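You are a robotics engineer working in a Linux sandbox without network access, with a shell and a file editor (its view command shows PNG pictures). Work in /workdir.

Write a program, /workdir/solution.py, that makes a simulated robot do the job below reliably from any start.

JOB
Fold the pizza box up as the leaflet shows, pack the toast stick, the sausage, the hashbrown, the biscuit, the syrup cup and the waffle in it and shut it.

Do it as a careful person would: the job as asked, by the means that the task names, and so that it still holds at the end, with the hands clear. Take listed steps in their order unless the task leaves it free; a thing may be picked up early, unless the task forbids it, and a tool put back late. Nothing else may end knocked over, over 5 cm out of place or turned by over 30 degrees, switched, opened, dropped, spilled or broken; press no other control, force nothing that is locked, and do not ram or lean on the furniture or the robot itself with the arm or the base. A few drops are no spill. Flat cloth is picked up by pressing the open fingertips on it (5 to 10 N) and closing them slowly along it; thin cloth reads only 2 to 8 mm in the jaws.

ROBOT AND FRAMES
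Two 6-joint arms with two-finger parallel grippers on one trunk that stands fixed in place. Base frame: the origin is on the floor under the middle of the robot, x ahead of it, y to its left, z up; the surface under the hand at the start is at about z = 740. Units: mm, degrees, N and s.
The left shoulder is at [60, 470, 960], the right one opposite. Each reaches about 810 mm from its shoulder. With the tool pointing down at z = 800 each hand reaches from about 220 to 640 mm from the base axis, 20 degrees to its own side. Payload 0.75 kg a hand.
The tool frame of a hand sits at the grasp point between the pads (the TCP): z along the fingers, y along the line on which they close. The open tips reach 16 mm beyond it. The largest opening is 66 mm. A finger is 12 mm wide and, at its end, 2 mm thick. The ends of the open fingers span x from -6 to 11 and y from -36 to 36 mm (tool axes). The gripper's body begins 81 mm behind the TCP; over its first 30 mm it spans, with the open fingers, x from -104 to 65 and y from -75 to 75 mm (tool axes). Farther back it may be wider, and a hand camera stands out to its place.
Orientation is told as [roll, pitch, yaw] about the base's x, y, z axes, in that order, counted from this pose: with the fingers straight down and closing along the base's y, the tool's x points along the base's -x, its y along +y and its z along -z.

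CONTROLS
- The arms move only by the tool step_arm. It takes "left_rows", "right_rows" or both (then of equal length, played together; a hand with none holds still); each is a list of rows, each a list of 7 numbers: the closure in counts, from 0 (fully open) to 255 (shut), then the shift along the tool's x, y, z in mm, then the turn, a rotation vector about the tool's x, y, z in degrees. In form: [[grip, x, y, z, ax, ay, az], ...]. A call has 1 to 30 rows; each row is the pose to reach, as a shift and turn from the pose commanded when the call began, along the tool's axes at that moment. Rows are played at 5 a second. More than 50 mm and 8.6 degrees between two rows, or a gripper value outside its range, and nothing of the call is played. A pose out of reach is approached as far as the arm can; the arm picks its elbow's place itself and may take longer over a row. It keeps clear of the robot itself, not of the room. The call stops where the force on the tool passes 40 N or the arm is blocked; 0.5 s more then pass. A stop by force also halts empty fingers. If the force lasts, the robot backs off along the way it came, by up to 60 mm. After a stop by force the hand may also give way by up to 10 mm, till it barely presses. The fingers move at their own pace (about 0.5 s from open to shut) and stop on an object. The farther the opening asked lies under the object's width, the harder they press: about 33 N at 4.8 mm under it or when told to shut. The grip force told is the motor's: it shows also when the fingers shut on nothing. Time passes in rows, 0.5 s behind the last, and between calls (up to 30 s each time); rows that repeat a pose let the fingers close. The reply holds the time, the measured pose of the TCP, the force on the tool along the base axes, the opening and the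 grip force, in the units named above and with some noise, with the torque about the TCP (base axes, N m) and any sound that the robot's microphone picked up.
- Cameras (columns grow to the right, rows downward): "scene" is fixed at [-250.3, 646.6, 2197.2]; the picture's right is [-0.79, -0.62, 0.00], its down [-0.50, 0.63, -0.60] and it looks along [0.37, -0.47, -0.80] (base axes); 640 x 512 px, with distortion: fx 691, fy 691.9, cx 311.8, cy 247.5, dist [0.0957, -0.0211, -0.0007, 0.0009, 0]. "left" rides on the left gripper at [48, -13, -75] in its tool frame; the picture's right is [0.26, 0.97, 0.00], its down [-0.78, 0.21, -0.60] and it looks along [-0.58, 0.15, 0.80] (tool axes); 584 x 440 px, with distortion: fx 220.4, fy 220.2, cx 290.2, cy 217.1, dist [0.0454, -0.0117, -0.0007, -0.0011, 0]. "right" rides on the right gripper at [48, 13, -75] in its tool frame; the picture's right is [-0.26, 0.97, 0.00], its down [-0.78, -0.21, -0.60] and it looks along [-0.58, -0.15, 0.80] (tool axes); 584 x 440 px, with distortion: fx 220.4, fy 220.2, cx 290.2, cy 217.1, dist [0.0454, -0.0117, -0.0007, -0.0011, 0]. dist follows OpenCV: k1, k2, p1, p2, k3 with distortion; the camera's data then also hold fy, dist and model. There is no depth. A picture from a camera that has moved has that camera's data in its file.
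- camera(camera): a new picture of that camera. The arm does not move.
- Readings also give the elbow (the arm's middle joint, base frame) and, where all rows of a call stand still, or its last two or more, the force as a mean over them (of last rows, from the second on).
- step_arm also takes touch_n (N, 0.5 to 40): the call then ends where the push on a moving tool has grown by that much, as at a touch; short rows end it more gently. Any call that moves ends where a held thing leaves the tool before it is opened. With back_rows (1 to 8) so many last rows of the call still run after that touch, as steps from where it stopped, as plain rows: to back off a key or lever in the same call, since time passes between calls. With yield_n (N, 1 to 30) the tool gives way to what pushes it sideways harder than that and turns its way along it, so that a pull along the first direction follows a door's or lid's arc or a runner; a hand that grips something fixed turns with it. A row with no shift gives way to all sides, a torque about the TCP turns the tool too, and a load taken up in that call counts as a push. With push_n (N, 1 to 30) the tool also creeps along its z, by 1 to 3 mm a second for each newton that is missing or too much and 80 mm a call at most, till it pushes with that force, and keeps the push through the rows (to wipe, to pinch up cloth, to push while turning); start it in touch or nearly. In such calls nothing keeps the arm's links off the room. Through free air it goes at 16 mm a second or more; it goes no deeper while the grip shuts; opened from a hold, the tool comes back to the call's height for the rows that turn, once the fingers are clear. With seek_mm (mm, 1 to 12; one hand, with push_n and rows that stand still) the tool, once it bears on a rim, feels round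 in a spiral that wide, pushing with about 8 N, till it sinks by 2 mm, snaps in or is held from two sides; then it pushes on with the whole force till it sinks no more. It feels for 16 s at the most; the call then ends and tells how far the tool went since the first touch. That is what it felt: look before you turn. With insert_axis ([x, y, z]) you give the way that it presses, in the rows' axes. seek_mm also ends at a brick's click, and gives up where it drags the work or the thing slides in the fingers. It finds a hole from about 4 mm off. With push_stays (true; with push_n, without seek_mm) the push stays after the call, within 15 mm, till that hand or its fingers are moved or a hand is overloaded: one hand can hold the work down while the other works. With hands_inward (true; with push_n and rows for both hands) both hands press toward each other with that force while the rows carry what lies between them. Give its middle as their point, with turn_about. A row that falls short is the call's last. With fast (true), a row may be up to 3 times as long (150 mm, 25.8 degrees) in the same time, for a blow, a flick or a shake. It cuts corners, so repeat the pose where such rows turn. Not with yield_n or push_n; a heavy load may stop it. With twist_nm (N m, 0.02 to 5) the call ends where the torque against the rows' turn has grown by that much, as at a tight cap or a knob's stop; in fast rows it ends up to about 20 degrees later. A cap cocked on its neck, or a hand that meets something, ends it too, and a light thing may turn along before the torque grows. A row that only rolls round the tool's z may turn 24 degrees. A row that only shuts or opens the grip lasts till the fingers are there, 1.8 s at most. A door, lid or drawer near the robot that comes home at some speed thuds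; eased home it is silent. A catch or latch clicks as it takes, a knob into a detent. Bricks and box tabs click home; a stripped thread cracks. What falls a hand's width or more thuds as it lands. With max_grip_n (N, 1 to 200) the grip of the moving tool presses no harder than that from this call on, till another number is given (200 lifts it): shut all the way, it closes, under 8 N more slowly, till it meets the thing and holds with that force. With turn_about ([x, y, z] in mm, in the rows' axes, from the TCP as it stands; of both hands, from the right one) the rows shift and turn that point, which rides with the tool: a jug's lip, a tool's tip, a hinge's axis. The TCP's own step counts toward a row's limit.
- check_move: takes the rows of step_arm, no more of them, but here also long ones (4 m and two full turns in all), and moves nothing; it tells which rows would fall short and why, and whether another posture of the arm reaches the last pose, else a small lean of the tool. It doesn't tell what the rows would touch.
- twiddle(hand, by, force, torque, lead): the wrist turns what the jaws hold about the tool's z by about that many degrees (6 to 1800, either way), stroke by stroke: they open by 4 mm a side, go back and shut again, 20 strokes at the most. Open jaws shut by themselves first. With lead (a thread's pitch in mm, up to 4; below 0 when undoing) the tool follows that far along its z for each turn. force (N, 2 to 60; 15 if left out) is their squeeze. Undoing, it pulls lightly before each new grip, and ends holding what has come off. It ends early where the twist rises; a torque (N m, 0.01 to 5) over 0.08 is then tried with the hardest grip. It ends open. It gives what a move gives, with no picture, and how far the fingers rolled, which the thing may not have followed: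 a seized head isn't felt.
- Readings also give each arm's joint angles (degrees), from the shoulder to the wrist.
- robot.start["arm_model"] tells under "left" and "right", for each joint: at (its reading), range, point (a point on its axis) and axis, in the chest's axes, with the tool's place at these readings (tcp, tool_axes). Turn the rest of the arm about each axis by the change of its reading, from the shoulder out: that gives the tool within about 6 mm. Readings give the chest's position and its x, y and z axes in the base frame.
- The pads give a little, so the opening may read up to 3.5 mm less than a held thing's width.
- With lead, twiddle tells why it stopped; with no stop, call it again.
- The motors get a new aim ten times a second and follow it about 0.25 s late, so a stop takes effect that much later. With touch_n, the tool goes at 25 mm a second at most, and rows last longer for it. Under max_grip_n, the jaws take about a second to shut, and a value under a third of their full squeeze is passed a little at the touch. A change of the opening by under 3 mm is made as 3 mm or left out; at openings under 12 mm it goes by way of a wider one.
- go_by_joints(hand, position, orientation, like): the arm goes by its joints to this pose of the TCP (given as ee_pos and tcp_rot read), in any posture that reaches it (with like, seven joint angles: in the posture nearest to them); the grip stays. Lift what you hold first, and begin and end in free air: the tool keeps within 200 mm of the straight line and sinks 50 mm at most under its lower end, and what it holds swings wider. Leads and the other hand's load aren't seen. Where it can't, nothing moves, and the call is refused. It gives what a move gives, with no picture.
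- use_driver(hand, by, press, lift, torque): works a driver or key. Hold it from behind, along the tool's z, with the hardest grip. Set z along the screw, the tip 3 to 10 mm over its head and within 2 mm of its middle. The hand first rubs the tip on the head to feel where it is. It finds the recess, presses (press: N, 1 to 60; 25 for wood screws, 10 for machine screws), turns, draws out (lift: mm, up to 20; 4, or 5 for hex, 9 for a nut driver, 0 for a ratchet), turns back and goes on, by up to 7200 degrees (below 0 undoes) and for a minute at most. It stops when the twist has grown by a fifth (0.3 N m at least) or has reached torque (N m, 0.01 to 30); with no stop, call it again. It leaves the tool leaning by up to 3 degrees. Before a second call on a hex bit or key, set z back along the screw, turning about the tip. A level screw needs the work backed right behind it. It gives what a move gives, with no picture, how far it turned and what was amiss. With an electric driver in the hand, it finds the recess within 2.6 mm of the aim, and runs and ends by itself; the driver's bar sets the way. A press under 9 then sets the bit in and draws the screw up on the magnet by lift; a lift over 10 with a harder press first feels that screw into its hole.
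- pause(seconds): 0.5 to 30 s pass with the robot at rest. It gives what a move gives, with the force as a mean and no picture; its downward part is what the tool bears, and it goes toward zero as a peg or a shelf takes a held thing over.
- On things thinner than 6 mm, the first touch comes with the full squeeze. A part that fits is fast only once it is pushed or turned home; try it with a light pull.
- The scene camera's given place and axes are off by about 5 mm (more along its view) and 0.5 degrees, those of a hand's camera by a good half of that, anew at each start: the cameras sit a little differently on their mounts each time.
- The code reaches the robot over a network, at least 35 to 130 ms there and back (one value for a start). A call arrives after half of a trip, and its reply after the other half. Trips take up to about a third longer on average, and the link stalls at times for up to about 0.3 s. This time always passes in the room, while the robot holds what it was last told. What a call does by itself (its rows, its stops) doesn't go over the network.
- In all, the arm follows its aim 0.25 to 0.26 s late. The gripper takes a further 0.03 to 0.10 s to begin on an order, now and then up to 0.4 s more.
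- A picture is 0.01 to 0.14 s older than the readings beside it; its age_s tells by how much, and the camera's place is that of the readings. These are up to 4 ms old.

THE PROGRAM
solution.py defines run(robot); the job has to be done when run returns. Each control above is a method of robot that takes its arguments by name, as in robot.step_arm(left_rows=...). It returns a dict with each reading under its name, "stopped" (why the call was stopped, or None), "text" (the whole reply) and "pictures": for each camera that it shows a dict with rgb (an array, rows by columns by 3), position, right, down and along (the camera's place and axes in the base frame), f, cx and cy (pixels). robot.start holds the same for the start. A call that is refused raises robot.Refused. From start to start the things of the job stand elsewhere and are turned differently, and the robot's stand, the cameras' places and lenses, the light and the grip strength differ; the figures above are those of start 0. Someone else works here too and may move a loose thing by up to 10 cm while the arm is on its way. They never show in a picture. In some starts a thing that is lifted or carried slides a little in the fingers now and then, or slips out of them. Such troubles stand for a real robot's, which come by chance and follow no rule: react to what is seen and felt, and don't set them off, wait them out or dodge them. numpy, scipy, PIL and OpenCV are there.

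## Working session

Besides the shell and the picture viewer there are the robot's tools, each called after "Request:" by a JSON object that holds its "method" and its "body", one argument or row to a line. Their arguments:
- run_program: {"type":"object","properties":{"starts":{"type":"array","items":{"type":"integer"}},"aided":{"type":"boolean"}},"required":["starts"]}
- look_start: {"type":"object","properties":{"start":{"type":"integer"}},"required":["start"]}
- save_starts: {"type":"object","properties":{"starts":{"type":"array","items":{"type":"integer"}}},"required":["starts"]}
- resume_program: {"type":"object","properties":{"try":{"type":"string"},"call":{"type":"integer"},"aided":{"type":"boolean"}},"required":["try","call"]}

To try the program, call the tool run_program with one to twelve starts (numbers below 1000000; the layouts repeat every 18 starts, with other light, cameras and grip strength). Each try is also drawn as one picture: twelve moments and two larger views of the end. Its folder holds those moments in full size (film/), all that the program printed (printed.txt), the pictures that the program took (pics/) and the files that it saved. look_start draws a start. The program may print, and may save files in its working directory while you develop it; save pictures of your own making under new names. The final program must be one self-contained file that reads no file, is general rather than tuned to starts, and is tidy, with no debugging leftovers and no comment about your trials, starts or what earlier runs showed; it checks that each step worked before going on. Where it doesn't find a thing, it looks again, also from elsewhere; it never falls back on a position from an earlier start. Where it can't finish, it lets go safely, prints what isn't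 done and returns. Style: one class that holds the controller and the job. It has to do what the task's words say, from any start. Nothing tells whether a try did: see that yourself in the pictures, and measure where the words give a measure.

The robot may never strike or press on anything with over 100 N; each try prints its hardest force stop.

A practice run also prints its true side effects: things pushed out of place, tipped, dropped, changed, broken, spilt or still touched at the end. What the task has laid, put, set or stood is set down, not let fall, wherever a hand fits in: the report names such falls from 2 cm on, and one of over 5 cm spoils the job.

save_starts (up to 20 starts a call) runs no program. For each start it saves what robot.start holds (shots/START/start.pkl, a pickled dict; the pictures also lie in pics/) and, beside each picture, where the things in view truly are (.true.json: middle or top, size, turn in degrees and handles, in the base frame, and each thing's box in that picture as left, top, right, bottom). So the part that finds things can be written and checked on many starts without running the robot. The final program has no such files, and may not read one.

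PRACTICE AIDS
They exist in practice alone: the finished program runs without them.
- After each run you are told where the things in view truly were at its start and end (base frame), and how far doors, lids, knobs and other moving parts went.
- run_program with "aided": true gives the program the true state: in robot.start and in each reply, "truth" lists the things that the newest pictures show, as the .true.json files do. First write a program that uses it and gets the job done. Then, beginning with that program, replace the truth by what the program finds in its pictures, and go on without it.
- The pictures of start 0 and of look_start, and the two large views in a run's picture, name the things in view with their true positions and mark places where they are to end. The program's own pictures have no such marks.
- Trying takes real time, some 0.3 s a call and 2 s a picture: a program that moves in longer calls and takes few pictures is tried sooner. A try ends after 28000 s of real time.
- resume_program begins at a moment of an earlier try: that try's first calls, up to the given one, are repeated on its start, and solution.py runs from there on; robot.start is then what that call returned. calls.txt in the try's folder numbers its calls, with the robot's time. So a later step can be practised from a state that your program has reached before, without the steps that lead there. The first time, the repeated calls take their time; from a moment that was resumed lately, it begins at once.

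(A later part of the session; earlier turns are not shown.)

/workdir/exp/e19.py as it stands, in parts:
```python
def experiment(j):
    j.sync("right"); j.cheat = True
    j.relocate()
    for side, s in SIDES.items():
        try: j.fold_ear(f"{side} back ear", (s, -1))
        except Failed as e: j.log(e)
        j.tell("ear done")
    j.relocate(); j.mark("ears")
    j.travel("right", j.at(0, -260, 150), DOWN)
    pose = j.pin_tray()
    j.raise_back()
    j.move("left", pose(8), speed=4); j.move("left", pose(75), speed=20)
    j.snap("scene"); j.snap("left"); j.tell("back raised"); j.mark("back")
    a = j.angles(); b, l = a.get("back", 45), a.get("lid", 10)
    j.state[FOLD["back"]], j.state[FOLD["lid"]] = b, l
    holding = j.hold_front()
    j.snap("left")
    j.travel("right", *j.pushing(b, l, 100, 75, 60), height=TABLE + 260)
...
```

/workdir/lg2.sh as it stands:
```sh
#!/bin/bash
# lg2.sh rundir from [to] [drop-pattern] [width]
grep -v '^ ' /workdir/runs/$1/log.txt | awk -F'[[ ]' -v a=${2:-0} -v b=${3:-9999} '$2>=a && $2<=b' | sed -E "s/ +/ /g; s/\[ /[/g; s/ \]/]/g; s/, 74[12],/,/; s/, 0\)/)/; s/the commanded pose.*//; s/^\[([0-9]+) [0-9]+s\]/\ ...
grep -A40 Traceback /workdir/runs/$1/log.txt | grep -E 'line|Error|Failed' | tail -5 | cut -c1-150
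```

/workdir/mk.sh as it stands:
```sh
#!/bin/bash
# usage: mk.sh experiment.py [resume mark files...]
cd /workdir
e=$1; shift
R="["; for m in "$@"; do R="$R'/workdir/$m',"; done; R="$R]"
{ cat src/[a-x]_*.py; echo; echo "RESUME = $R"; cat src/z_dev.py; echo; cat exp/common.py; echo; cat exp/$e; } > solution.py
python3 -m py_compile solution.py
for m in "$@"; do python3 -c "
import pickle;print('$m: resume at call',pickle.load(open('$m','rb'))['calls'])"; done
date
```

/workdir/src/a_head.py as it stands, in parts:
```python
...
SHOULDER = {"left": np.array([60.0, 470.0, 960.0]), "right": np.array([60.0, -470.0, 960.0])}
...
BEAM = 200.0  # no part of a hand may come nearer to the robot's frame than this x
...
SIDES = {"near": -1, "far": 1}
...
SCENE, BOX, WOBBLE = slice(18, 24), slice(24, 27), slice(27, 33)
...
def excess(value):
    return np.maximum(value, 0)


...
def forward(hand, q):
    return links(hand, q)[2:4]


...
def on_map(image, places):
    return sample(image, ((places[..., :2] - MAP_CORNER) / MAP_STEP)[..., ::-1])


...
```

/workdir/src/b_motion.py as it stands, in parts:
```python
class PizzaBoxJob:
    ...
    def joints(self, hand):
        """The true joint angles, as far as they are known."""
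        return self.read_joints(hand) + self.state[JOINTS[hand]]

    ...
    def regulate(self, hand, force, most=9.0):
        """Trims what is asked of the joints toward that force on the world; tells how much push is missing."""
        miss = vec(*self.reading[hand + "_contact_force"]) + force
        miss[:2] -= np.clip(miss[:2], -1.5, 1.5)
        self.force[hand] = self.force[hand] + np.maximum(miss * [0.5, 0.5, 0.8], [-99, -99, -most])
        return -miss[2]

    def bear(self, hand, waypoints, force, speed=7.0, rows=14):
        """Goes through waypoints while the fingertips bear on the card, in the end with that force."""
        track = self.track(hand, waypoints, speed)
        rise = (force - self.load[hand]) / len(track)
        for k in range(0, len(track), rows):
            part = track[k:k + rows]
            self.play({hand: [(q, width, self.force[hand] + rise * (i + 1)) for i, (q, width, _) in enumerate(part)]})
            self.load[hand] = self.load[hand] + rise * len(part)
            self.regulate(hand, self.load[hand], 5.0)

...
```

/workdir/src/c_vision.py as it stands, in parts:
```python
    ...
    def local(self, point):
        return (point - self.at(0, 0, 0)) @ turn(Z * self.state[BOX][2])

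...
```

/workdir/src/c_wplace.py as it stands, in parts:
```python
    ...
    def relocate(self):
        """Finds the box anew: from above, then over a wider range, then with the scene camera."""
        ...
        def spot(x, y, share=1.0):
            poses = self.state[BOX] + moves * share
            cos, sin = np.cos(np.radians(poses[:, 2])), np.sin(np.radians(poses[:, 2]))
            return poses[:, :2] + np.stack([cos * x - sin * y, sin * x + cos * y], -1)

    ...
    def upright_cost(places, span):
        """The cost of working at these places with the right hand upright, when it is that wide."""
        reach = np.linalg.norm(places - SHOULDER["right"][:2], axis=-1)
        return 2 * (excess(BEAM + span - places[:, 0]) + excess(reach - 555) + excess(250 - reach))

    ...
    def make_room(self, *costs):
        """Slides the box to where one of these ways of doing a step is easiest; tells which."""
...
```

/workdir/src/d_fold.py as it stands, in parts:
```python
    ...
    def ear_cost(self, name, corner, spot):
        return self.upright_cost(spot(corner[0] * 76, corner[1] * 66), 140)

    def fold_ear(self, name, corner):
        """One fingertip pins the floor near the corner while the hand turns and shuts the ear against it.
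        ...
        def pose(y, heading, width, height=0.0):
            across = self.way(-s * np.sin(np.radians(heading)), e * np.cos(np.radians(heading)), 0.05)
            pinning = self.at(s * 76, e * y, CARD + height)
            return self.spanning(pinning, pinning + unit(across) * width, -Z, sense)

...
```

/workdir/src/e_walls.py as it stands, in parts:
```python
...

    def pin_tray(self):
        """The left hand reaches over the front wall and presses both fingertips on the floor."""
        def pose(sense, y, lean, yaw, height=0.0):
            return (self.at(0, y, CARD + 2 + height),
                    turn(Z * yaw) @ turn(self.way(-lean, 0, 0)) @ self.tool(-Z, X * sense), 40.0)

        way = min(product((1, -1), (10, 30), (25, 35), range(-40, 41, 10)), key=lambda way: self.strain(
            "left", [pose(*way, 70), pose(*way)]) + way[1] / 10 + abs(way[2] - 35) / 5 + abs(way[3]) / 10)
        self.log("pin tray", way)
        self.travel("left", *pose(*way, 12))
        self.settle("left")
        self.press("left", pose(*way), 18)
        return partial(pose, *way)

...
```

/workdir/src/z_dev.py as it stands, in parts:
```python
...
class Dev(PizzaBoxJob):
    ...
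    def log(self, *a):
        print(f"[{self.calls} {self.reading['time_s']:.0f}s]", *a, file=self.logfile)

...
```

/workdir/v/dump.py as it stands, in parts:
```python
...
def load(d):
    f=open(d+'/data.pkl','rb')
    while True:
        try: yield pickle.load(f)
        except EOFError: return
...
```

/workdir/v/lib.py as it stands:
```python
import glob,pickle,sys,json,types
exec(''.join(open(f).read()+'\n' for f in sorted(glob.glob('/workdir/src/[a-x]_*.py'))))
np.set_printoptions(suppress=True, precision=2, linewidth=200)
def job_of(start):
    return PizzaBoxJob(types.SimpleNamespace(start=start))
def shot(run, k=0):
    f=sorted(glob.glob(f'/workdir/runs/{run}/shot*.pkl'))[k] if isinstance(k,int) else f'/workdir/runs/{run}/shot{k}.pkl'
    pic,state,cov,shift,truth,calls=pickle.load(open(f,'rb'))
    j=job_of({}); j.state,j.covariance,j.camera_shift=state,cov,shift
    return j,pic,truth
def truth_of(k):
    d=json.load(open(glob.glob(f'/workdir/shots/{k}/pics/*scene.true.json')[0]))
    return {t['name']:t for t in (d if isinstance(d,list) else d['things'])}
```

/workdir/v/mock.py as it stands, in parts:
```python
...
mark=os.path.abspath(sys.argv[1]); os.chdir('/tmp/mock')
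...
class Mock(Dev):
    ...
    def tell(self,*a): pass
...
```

Request:
{"method": "resume_program", "body": {
  "try": "061_start12",
  "call": 628,
  "aided": true
}}

```text
start 12: the program ran to its end; ended at 1419 s after 38 calls; force stops 0; side effects: go box lid is still touched; picture: runs/063_start12/film.png
truly, at the start (base frame, mm): pizza box middle [543.0, -251.0, 741.0], turned -175.0 degrees; toast stick middle [453.0, 91.0, 762.0], turned -35.0 degrees; pizza box inside top [543.0, -253.0, 743.0], turned -175.0 degrees; sausage middle [481.0, 145.0, 762.0], turned -40.0 degrees; hashbrown middle [501.0, 230.0, 760.0], turned 51.0 degrees; biscuit middle [573.0, 176.0, 764.0], turned -37.0 degrees; syrup cup middle [558.0, 306.0, 763.0], turned -37.0 degrees; waffle middle [625.0, 246.0, 760.0], turned -34.0 degrees; pizza box right front ear middle [410.0, -134.0, 741.0], turned to -0.0 degrees (shut 90.0, open 0.0); serving board middle [522.0, 183.0, 746.0], turned -37.0 degrees; pizza box inner wall middle [528.0, -64.0, 741.0], turned to -0.0 degrees (shut 90.0, open 0.0); pizza box wall top middle [531.0, -94.0, 741.0], turned to -0.0 degrees (shut 90.0, open 0.0); pizza box front wall middle [533.0, -123.0, 741.0], turned to -0.0 degrees (shut 90.0, open 0.0); pizza box right side middle [420.0, -261.0, 741.0], turned to 0.0 degrees (shut 90.0, open 0.0); pizza box left front ear middle [656.0, -114.0, 741.0], turned to -0.0 degrees (shut 90.0, open 0.0); pizza box right back ear middle [431.0, -388.0, 741.0], turned to 0.0 degrees (shut 90.0, open 0.0)
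truly, at the end (base frame, mm): pizza box middle [468.0, -85.0, 762.0], turned 107.0 degrees; toast stick middle [454.0, 92.0, 762.0], turned -33.0 degrees; pizza box inside top [467.0, -85.0, 764.0], turned 107.0 degrees; sausage middle [481.0, 145.0, 762.0], turned -40.0 degrees; hashbrown middle [501.0, 230.0, 760.0], turned 51.0 degrees; biscuit middle [573.0, 176.0, 764.0], turned -37.0 degrees; syrup cup middle [558.0, 306.0, 763.0], turned -37.0 degrees; waffle middle [625.0, 246.0, 760.0], turned -34.0 degrees
truly, parts that move: pizza box right front ear turns from 90 (shut) to 0 (open) degrees: -0 at the start, -0 to -0 on the way, -0 at the end; pizza box inner wall turns from 90 (shut) to 0 (open) degrees: -0 at the start, -0 to 93.9 on the way, 93.9 at the end; pizza box wall top turns from 90 (shut) to 0 (open) degrees: -0 at the start, -0 to 86 on the way, 85.3 at the end; pizza box front wall turns from 90 (shut) to 0 (open) degrees: -0 at the start, -0 to 89.5 on the way, 89.5 at the end; pizza box right side turns from 90 (shut) to 0 (open) degrees: 0 at the start, 0 to 89 on the way, 88.9 at the end; pizza box left front ear turns from 90 (shut) to 0 (open) degrees: -0 at the start, -0 to -0 on the way, -0 at the end; pizza box right back ear turns from 90 (shut) to 0 (open) degrees: 0 at the start, 0 to 143 on the way, 76.4 at the end; pizza box left back ear turns from 90 (shut) to 0 (open) degrees: 73.7 at the start, 73.6 to 121.6 on the way, 75.2 at the end
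olution.py", line 802, in relocate
    raise Failed("the box can't be found")
<run_path>.Failed: the box can't be found
```

```bash
cd /workdir; ./lg2.sh 063_start12 0 9999 xxxx 260 | head -60
```

```text
629 sync [351. -147. -2.6] {'inner': 93,'top': 86,'front': 90,'near': 89,'NBE': 72,'FBE': 74,'far': 89}
631 look right 139/0 d [-4.4 -2.4 -0.7] 
638 NOTE ['stopped in row 15 (right hand): the held thing left the tool; 
639 ear over err [6.4 -12.3 -1.1] w 4.7 gf 1.0 F [4.5 -6.7 38.8] (349,-145,745,-2,3) inner=93 top=86 front=90 near=89 NBE=143 FBE=74 far=89
642 ear free err [-10.9 -9.1 -11.6] w 66.0 gf 0.0 F [-0.2 0.5 0.4] (332,-168,763,-4,23) inner=93 top=86 front=90 near=89 NBE=95 FBE=74 far=89
646 look right 0/0 d [8.6 18.6 2.3] 
646 the isn't where it was
646 ear done err [-9.2 -7.8 -15.6] w 66.0 gf 0.1 F [0.4 1.2 0.5] (338,-165,-5) inner=93 top=86 front=90 near=89 NBE=86 FBE=74 far=89
653 ear over err [-1.8 4.7 1.5] w 48.0 gf 15.5 F [0.9 1.1 15.9] (462,-79,756,-71,8) inner=94 top=85 NBE=76 lid=10 FW=101 back=14 FBE=122 far=90
656 ear free err [-1.1 0.9 -1.2] w 65.7 gf 0.4 F [0.4 0.4 0.6] (466,-84,756,-74,7) inner=94 top=85 NBE=76 lid=8 FW=101 back=12 FBE=75 far=89
660 look right 0/39 d [-122.4 -61.4 71.3] 
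660 the isn't where it was
660 ear done err [-0.5 -0.4 -0.1] w 65.7 gf 0.0 F [-1.8 -1.7 -0.2] (469,-85,763,-74,9) NBE=76 lid=3 flap=96 NW=100 FW=101 back=5 FBE=75 far=89
662 look right 2/84 d [-120.6 -50.9 69.1] 
664 look right 5/61 d [-118.8 -41. 69.6] 
666 look scene 13/93 d [-228.9 -39.1 70.] 
666 Traceback (most recent call last):
666 MARK end call 666
  File "solution.py", line 1542, in run
  File "solution.py", line 1569, in experiment
  File "solution.py", line 802, in relocate
    raise Failed("the box can't be found")
<run_path>.Failed: the box can't be found
```

View /workdir/runs/063_start12/film.png

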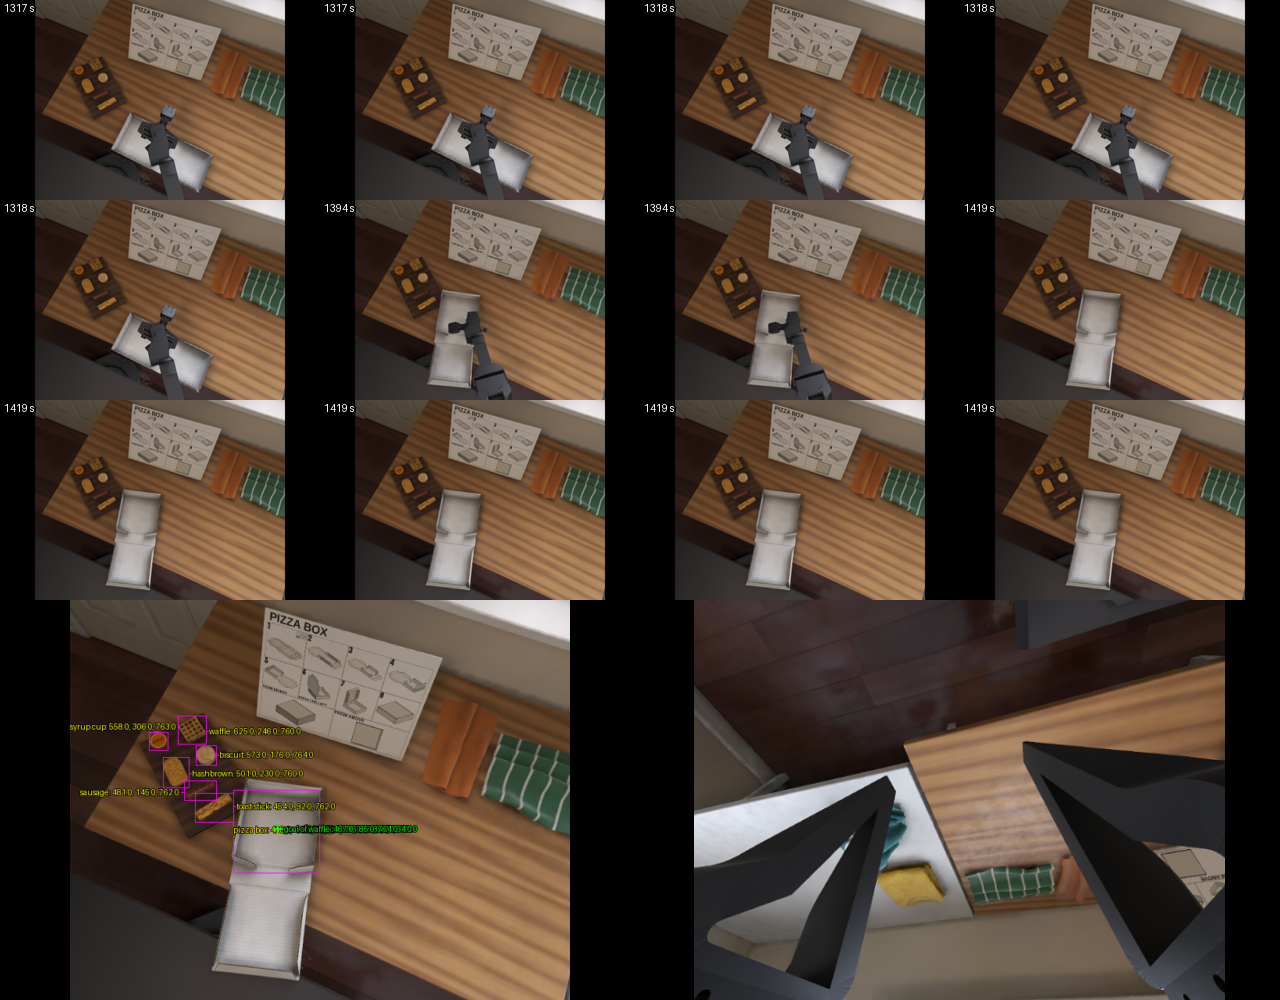

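```bash
cd /workdir; cat v/rows.py; sed -n 1,200p runs/063_start12/calls.txt | tail -42 | cut -c1-150 | head -20; python3 - <<'E'
exec(open('v/lib.py').read())
m=pickle.load(open('runs/061_start12/mark_end.pkl','rb'))
for x in range(230,320,10): print(x,[int(on_map(m['support'],np.array([[x,y]],float))[0]) for y in (-100,-200,-300)],end='; ')
f=open('runs/063_start12/data.pkl','rb')
j=job_of({}); j.state=m['state'].copy(); j.state[BOX]=[346.6,-146.4,-2.7]
print()
for k in range(12):
    r,a,cmd,aim,force,trend,st=pickle.load(f)
    j.reading=r; j.state[:12]=st
    p,R=j.pose('right'); q=forward('right',aim['right'])
    print(k,r['time_s'],len(a.get('right_rows',[])),j.local(p),j.local(q[0]),r['right_width'],r['right_gripper_force'],r['right_contact_force'],force['right'],(j.joints('right')-aim['right']))
E
```

```text
import pickle,sys,numpy as np
exec(open('/workdir/src/a_head.py').read())
np.set_printoptions(suppress=True,precision=1,linewidth=200)
run,t0,t1=sys.argv[1],float(sys.argv[2]),float(sys.argv[3]); h=sys.argv[4] if len(sys.argv)>4 else 'right'
f=open(f'/workdir/runs/{run}/data.pkl','rb')
while True:
    try: d=pickle.load(f)
    except EOFError: break
    r=d[0]
    if t0<=r['time_s']<=t1 and h+'_rows' in d[1]:
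        rows=np.array(d[1][h+'_rows']); tool=from_rpy(r[h+'_tcp_rot']); tip=vec(*r[h+'_ee_pos'])+tool@TIP
        p,R=d[2][h]; w=rows[:,1:4]@R.T+p-R@TIP+np.array([R@turn(a)@TIP for a in rows[:,4:]])
        print(r['time_s'],'read',tip,'aim',forward(h,d[3][h]-d[6][JOINTS[h]])[0],'F',r[h+'_contact_force'],'ask',d[4][h],'w',r[h+'_width'],'\n    cmd z',w[:,2])
159 308.9 s step_arm
160 310.7 s step_arm
161 315.5 s step_arm
162 318.3 s step_arm
163 318.4 s camera
164 323.2 s step_arm
165 323.3 s camera
166 328.5 s step_arm
167 328.6 s camera
168 332.9 s step_arm
169 333.0 s camera
170 334.4 s step_arm
171 336.2 s step_arm
172 338.3 s step_arm
173 341.5 s step_arm
174 344.2 s step_arm
175 346.2 s step_arm
176 348.0 s step_arm
177 350.4 s step_arm
178 350.5 s camera
230 [-55, -55, -50]; 240 [-45, -45, -40]; 250 [-35, -35, -30]; 260 [-25, -25, -20]; 270 [-15, -15, -10]; 280 [-5, -5, 5]; 290 [10, 10, 15]; 300 [20, 20, 25]; 310 [30, 30, 35]; 
0 1319.5 4 [ 15.51 -84.17 206.77] [ 14.56 -80.37 210.  ] 64.8 0.1 [1.8, 1.7, 0.1] [0. 0. 0.] [-0.35  0.16  0.44 -0.31 -0.14  0.21]
1 1322.4 8 [-80.34 -83.09  64.48] [-82.86 -80.2   66.65] 64.8 0.0 [0.4, -0.9, -0.5] [0. 0. 0.] [-0.1   0.29  0.16 -1.19 -0.27  1.2 ]
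2 1323.7 3 [-81.29 -81.18  66.47] [-82.86 -80.2   66.65] 64.8 0.0 [-0.3, 0.1, -0.1] [0. 0. 0.] [-0.06 -0.    0.06 -0.56 -0.14  0.56]
3 1324.8 3 [-83.47 -79.38  66.49] [-82.86 -80.2   66.65] 64.8 0.0 [-1.0, 0.1, 0.9] [0. 0. 0.] [ 0.14  0.    0.04  0.07 -0.15 -0.  ]
4 1326.7 6 [-83.41 -80.95  13.27] [-82.86 -80.2   11.65] 64.8 0.1 [-1.0, -1.6, 0.2] [0. 0. 0.] [ 0.08 -0.35  0.14 -0.17  0.28  0.18]
5 1328.7 7 [-82.16 -80.49   4.12] [-82.86 -80.2    4.65] 64.8 0.0 [0.3, 0.4, 5.8] [ -0.  -0. -15.] [ 0.07  0.21 -0.22 -0.51  0.23  0.67]
6 1329.9 3 [-82.   -80.3    3.82] [-82.86 -80.2    4.65] 64.5 0.0 [0.9, 0.1, 12.7] [  0.     0.   -22.36] [-0.05  0.22 -0.15 -0.22  0.    0.31]
7 1333.7 15 [-67.25 -61.55   2.51] [-73.76 -49.06   3.12] 4.7 1.2 [-1.9, -1.0, 7.7] [  0.    0.  -24.2] [-1.53 -0.12  0.54 -1.38  0.75  1.8 ]
8 1353.3 13 [-88.19 -86.05  -2.93] [-78.88 -80.8    4.65] 66.0 0.1 [-4.1, 1.6, 4.3] [ 1.35 -2.7  -0.16] [ 0.65  1.04  0.74  0.41 -0.11 -1.81]
9 1354.8 4 [-89.79 -89.89   0.03] [-78.88 -80.8   11.65] 66.0 0.0 [-0.2, 0.5, 0.4] [0. 0. 0.] [ 0.48  1.83  0.69  0.42  0.33 -1.31]
10 1356.4 5 [-86.59 -87.18  62.8 ] [-78.88 -80.8   74.65] 66.0 0.1 [1.3, 2.0, -1.3] [0. 0. 0.] [ 0.13  1.9   0.44  0.64  0.34 -1.13]
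11 1361.2 21 [-23.29 -68.17  97.16] [  9.99 -54.96  70.  ] 66.0 0.1 [-3.1, -3.1, -0.7] [0. 0. 0.] [ 2.59 -5.57  2.67 -0.13  6.57 61.1 ]
```

```bash
cd /workdir; python3 - <<'E'
s=open('src/b_motion.py').read()
s=s.replace("np.maximum(miss * [0.5, 0.5, 0.8], [-99, -99, -most])","np.clip(miss * [0.5, 0.5, 0.8], -most, most)")
s=s.replace("""            self.regulate(hand, self.load[hand], 5.0)""","""            self.regulate(hand, self.load[hand], 4.0)""")
open('src/b_motion.py','w').write(s)
s=open('src/d_fold.py').read()
s=s.replace("""        return self.upright_cost(spot(corner[0] * 76, corner[1] * 66), 140)
""","""        pin = spot(corner[0] * 76, corner[1] * 60)
        return self.upright_cost(pin, 140) + 5 * excess(40 - on_map(self.support, pin))
""")
open('src/d_fold.py','w').write(s)
s=open('src/e_walls.py').read()
s=s.replace('''    def pin_tray(self):''','''    def back_cost(self, spot):
        """The cost of holding the tray with the left hand while the right one works on the lid."""
        reach = np.linalg.norm(spot(0, 20) - SHOULDER["left"][:2], axis=1)
        return (0.3 * excess(reach - 580) + 2 * excess(reach - 690) + 2 * excess(BEAM + 110 - spot(0, 20)[:, 0])
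                + 3 * excess(90 - on_map(self.support, spot(0, 0)))
                + np.minimum(*(self.upright_cost(spot(s * 92, -225), 90) for s in (1, -1))))

    def pin_tray(self):''')
open('src/e_walls.py','w').write(s)
s=open('exp/e19.py').read()
s=s.replace('''    for side, s in SIDES.items():
        try: j.fold_ear(f"{side} back ear", (s, -1))
        except Failed as e: j.log(e)
        j.tell("ear done")
    j.relocate(); j.mark("ears")
''','''    for side, s in SIDES.items():
        j.make_room(lambda spot: j.ear_cost("", (s, -1), spot) + j.back_cost(spot))
        try: j.fold_ear(f"{side} back ear", (s, -1))
        except Failed as e: j.log(e)
        j.tell("ear done"); j.relocate()
    j.make_room(j.back_cost); j.mark("ears")
''')
open('exp/e19.py','w').write(s)
E
./mk.sh e19.py runs/061_start12/mark_end.pkl && python3 v/mock.py runs/061_start12/mark_end.pkl; cat /tmp/mock/log.txt | cut -c1-200 | tail -20
```

```text
runs/061_start12/mark_end.pkl: resume at call 628
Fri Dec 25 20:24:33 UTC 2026
calls 706 time 1554
[629 1318s] place [24. 12. 36.] 44 24 now 524 room 44
[634 1332s] place [0. 0. 0.] 24 24 now 24 room 44
[646 1375s] place [0. 0. 0.] 24 24 now 24 room 44
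[656 1409s] place [0. 0. 0.] 24 24 now 24 room 44
[656 1409s] MARK ears call 656
[657 1411s] pin tray (1, 30, 35, 0)
[659 1419s] wing (-1, -1) 0.507652367339545
[677 1464s] MARK back call 677
[677 1464s] hold front (1, 0, -10)
```

Request:
{"method": "resume_program", "body": {
  "try": "061_start12",
  "call": 628,
  "aided": true
}}

```text
start 12: the program ran to its end; ended at 1576 s after 115 calls; force stops 0; side effects: none; picture: runs/064_start12/film.png
truly, at the start (base frame, mm): pizza box middle [543.0, -251.0, 741.0], turned -175.0 degrees; toast stick middle [453.0, 91.0, 762.0], turned -35.0 degrees; pizza box inside top [543.0, -253.0, 743.0], turned -175.0 degrees; sausage middle [481.0, 145.0, 762.0], turned -40.0 degrees; hashbrown middle [501.0, 230.0, 760.0], turned 51.0 degrees; biscuit middle [573.0, 176.0, 764.0], turned -37.0 degrees; syrup cup middle [558.0, 306.0, 763.0], turned -37.0 degrees; waffle middle [625.0, 246.0, 760.0], turned -34.0 degrees; pizza box right front ear middle [410.0, -134.0, 741.0], turned to -0.0 degrees (shut 90.0, open 0.0); serving board middle [522.0, 183.0, 746.0], turned -37.0 degrees; pizza box inner wall middle [528.0, -64.0, 741.0], turned to -0.0 degrees (shut 90.0, open 0.0); pizza box wall top middle [531.0, -94.0, 741.0], turned to -0.0 degrees (shut 90.0, open 0.0); pizza box front wall middle [533.0, -123.0, 741.0], turned to -0.0 degrees (shut 90.0, open 0.0); pizza box right side middle [420.0, -261.0, 741.0], turned to 0.0 degrees (shut 90.0, open 0.0); pizza box left front ear middle [656.0, -114.0, 741.0], turned to -0.0 degrees (shut 90.0, open 0.0); pizza box right back ear middle [431.0, -388.0, 741.0], turned to 0.0 degrees (shut 90.0, open 0.0)
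truly, at the end (base frame, mm): pizza box middle [403.0, -83.0, 742.0], turned -166.0 degrees; toast stick middle [458.0, 95.0, 762.0], turned -34.0 degrees; pizza box inside top [404.0, -84.0, 743.0], turned -166.0 degrees; sausage middle [485.0, 149.0, 762.0], turned -39.0 degrees; hashbrown middle [504.0, 235.0, 760.0], turned 52.0 degrees; biscuit middle [576.0, 182.0, 764.0], turned -36.0 degrees; syrup cup middle [560.0, 311.0, 763.0], turned -36.0 degrees; waffle middle [628.0, 252.0, 760.0], turned -33.0 degrees; pizza box wall top middle [379.0, 13.0, 795.0], turned to 84.0 degrees (shut 90.0, open 0.0); pizza box front wall middle [378.0, 16.0, 769.0], turned to 89.5 degrees (shut 90.0, open 0.0); pizza box inner wall middle [380.0, 9.0, 770.0], turned to 95.1 degrees (shut 90.0, open 0.0); pizza box right back ear middle [362.0, -198.0, 769.0], turned to 83.3 degrees (shut 90.0, open 0.0); pizza box right side middle [309.0, -107.0, 768.0], turned to 89.0 degrees (shut 90.0, open 0.0); pizza box left back ear middle [493.0, -163.0, 769.0], turned to 86.7 degrees (shut 90.0, open 0.0); pizza box back wall middle [435.0, -207.0, 746.0], turned to 9.8 degrees (shut 90.0, open 0.0); pizza box left side middle [497.0, -59.0, 768.0], turned to 89.0 degrees (shut 90.0, open 0.0)
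truly, parts that move: pizza box right front ear turns from 90 (shut) to 0 (open) degrees: -0 at the start, -0 to -0 on the way, -0 at the end; pizza box inner wall turns from 90 (shut) to 0 (open) degrees: -0 at the start, -0 to 95.1 on the way, 95.1 at the end; pizza box wall top turns from 90 (shut) to 0 (open) degrees: -0 at the start, -0 to 86 on the way, 84 at the end; pizza box front wall turns from 90 (shut) to 0 (open) degrees: -0 at the start, -0 to 89.6 on the way, 89.5 at the end; pizza box right side turns from 90 (shut) to 0 (open) degrees: 0 at the start, 0 to 89 on the way, 89 at the end; pizza box left front ear turns from 90 (shut) to 0 (open) degrees: -0 at the start, -0 to -0 on the way, -0 at the end; pizza box right back ear turns from 90 (shut) to 0 (open) degrees: 0 at the start, 0 to 142.5 on the way, 83.3 at the end; pizza box left back ear turns from 90 (shut) to 0 (open) degrees: 73.7 at the start, 73.6 to 146.5 on the way, 86.7 at the end
 raise Failed(f"the {hand} hand finds nothing to press on")
<run_path>.Failed: the right hand finds nothing to press on
```

```bash
cd /workdir; ./lg2.sh 064_start12 0 9999 xxxx 230 | sed -E 's/ (inner|top|front|far|near)=[0-9]+//g' | head -90
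```

```text
629 sync [351. -147. -2.6] {'inner': 93,'top': 86,'front': 90,'near': 89,'NBE': 72,'FBE': 74,'far': 89}
631 look right 134/0 d [-4.4 -2.2 -0.7] 
631 place [24. 12. 36.] 44 24 now 525 room 44
637 look right 92/0 d [-3.8 -2.9 -0.4] 
637 place [0. 0. 0.] 23 23 now 23 room 40
643 ear over err [-0.7 -3.4 -0.5] w 5.3 gf 0.0 F [0.3 -0.2 18.] (354,-129,743,42,1) NBE=142 FBE=74
646 ear free err [-1.8 0.3 -0.1] w 66.0 gf 0.0 F [-0.3 -0.3 -0.2] (351,-126,42) NBE=83 NW=100 FBE=74
650 look right 24/0 d [14.7 -1. -6.9] 
650 the near back ear isn't folded in
650 ear done err [-0.7 -1.7 1.9] w 66.0 gf 0.2 F [-0.3 -0.5 0.2] (351,-126,42) NBE=83 FBE=74
653 look right 126/5 d [-3.5 -2.2 -0.8] 
653 place [24. 48. -42.] 32 11 now 87 room 20
659 look right 80/8 d [-4.2 -2.3 -0.8] 
659 place [0. 0. 0.] 11 11 now 11 room 18
668 ear over err [-10.8 11.8 -0.9] w 3.7 gf 0.0 F [-0.9 4.9 15.8] (385,-75,-2) NBE=83 FBE=146
671 ear free err [-1.8 0.9 -1.1] w 66.0 gf 0.0 F [0.7 0.1 -1.2] (401,-96,14) NBE=83 FBE=86
674 look right 0/14 d [-26.2 15.7 -13.8] 
674 the isn't where it was
674 ear done err [-0.5 -0.5 -0.8] w 66.0 gf 0.0 F [-1.4 -1.6 -1.1] (401,-96,14) NBE=83 FBE=86
676 look right 90/3 d [-4.3 -0.7 -0.4] 
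676 place [0. 0. 0.] 18 18 now 18 room 10
676 MARK ears call 676
677 pin tray (1,30,35)
681 wing (-1,-1) 5.419001923886837
688 wing held err [-0.7 2.5 -1.3] w 2.2 gf 22.7 F [1.1 1.1 -1.] (401,-96,14) NBE=83 NW=92
689 swing (8,6) err [-0.3 0.3 -3.4] w 2.2 gf 23.3 F [2.8 1.5 -3.1] (401,-96,14) NBE=83 lid=-1 NW=92
690 swing (16,11) err [-0.6 -1.9 -3.7] w 1.9 gf 23.1 F [0.4 1.8 -5.5] (401,-96,14) NBE=83 lid=-1 NW=92
691 swing (26,14) err [0.6 -4.9 -3.8] w 1.9 gf 23.6 F [1.3 1.2 -5.9] (401,-97,14) NBE=84 lid=-1 NW=93
692 swing (38,16) err [2.6 -6.6 -0.2] w 1.9 gf 23.4 F [-2.3 -1.1 -5.7] (402,-97,743,15,1) NBE=86 lid=-2 NW=93
693 swing (50,18) err [5.9 -7.7 0.8] w 1.9 gf 23.1 F [-0.4 -2.4 -4.2] (404,-96,743,15,1) NBE=87 lid=-2 NW=94
694 swing (62,20) err [6.9 -8.8 1.2] w 1.9 gf 22.8 F [-2.6 -3.5 -6.] (404,-96,743,16,1) NBE=88 lid=-3 NW=95
695 swing (74,22) err [8.8 -8.1 2.] w 1.9 gf 22.9 F [-3.9 -3.9 -5.1] (406,-95,16,1) NBE=89 lid=-4 NW=96
696 swing (84,23) err [12.2 -13.6 3.4] w 1.9 gf 22.8 F [-4.3 -8.4 -4.5] (408,-94,16,1) NBE=90 lid=3 NW=98
697 swing (90,24) err [20.6 -23.9 10.7] w 2.8 gf 22.7 F [-7.3 -15.8 1.1] (413,-91,744,17,1) NBE=90 lid=4 NW=102
701 lowered err [5.1 1.9 -0.5] w 1.9 gf 23.1 F [2.3 3.9 -7.8] (407,-93,14,1) NBE=87 lid=1 NW=90
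702 let go err [5.1 4. -0.9] w 30.1 gf 0.1 F [1. 0.9 -0.1] (407,-93,14) NBE=84 lid=-1 NW=90
703 lid free err [6.3 -5.8 4.3] w 30.1 gf 0.0 F [-1.1 0.6 -0.1] (407,-93,14) NBE=84 NW=90 FBE=87
707 back raised err [6.4 -5.7 4.4] w 30.1 gf 0.1 F [0.1 0.2 0.] (405,-92,14) NBE=84 lid=-1 NW=90
707 MARK back call 707
707 hold front (-1,0,20)
720 push (45,-1.4,100,75,8) err [-4.7 -0.3 -2.8] w 51.1 gf 0.2 F [0.6 -1.7 0.6] (406,-92,14) lid=-2 flap=128 NW=90 FW=101
721 push (62,18,95,70) err [-5.6 0. -3.6] w 51.1 gf 0.0 F [-1.4 1. -0.5] (406,-92,14) NBE=83 lid=-2 back=10
722 push (72,26,95,62) err [-3.1 -2.1 -2.2] w 51.1 gf 0.1 F [0.1 1.2 -0.1] (406,-92,14) NBE=83 back=10 FBE=87
723 push (82,34,95,55) err [-1.1 -3.1 -2.3] w 51.1 gf 0.0 F [0.3 0.4 -0.4] (406,-92,14) NBE=83 back=10 FBE=87
724 push (88,42,95,48) err [1. -4.1 -1.8] w 51.1 gf 0.1 F [0.9 0.2 -0.9] (406,-92,14) NBE=83 back=10 FBE=87
728 left off err [0.9 -4.2 -1.8] w 51.1 gf 0.0 F [0.6 1.1 -0.2] (403,-83,14) NBE=83 back=10 FBE=87
730 push (88,50,95,40) err [2.4 -5. -1.5] w 51.1 gf 0.1 F [0.6 -0.2 -0.5] (403,-83,14) NBE=83 back=10 FBE=87
731 push (88,58,95,34) err [3.9 -4.6 -0.] w 51.1 gf 0.1 F [2.3 0.4 -0.8] (403,-83,14) NBE=83 back=10 FBE=87
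732 push (88,66,95,28) err [4.8 -5.6 0.3] w 51.1 gf 0.0 F [0.2 -0.4 -1.1] (403,-83,14) NBE=83 back=10 FBE=87
733 push (88,72,95,22) err [5.8 -6.3 1.] w 51.1 gf 0.0 F [0.6 1.1 -0.2] (403,-83,14) NBE=83 back=10 FBE=87
734 push (88,78,95,18) err [6. -8.3 1.5] w 51.1 gf 0.1 F [-2. -0.6 -0.5] (403,-83,14) NBE=83 back=10 FBE=87
735 push (89,84,95,14) err [7.9 -7.1 1.7] w 51.1 gf 0.0 F [2.2 1.9 0.] (403,-83,14) NBE=83 back=10 FBE=87
736 push (90,88,95,12) err [7.8 -6.4 3.] w 51.1 gf 0.0 F [0.9 0.8 0.1] (403,-83,14) NBE=83 back=10 FBE=87
743 Traceback (most recent call last):
743 MARK end call 743
  File "solution.py", line 1550, in run
  File "solution.py", line 1599, in experiment
  File "solution.py", line 492, in press
    raise Failed(f"the {hand} hand finds nothing to press on")
<run_path>.Failed: the right hand finds nothing to press on
```

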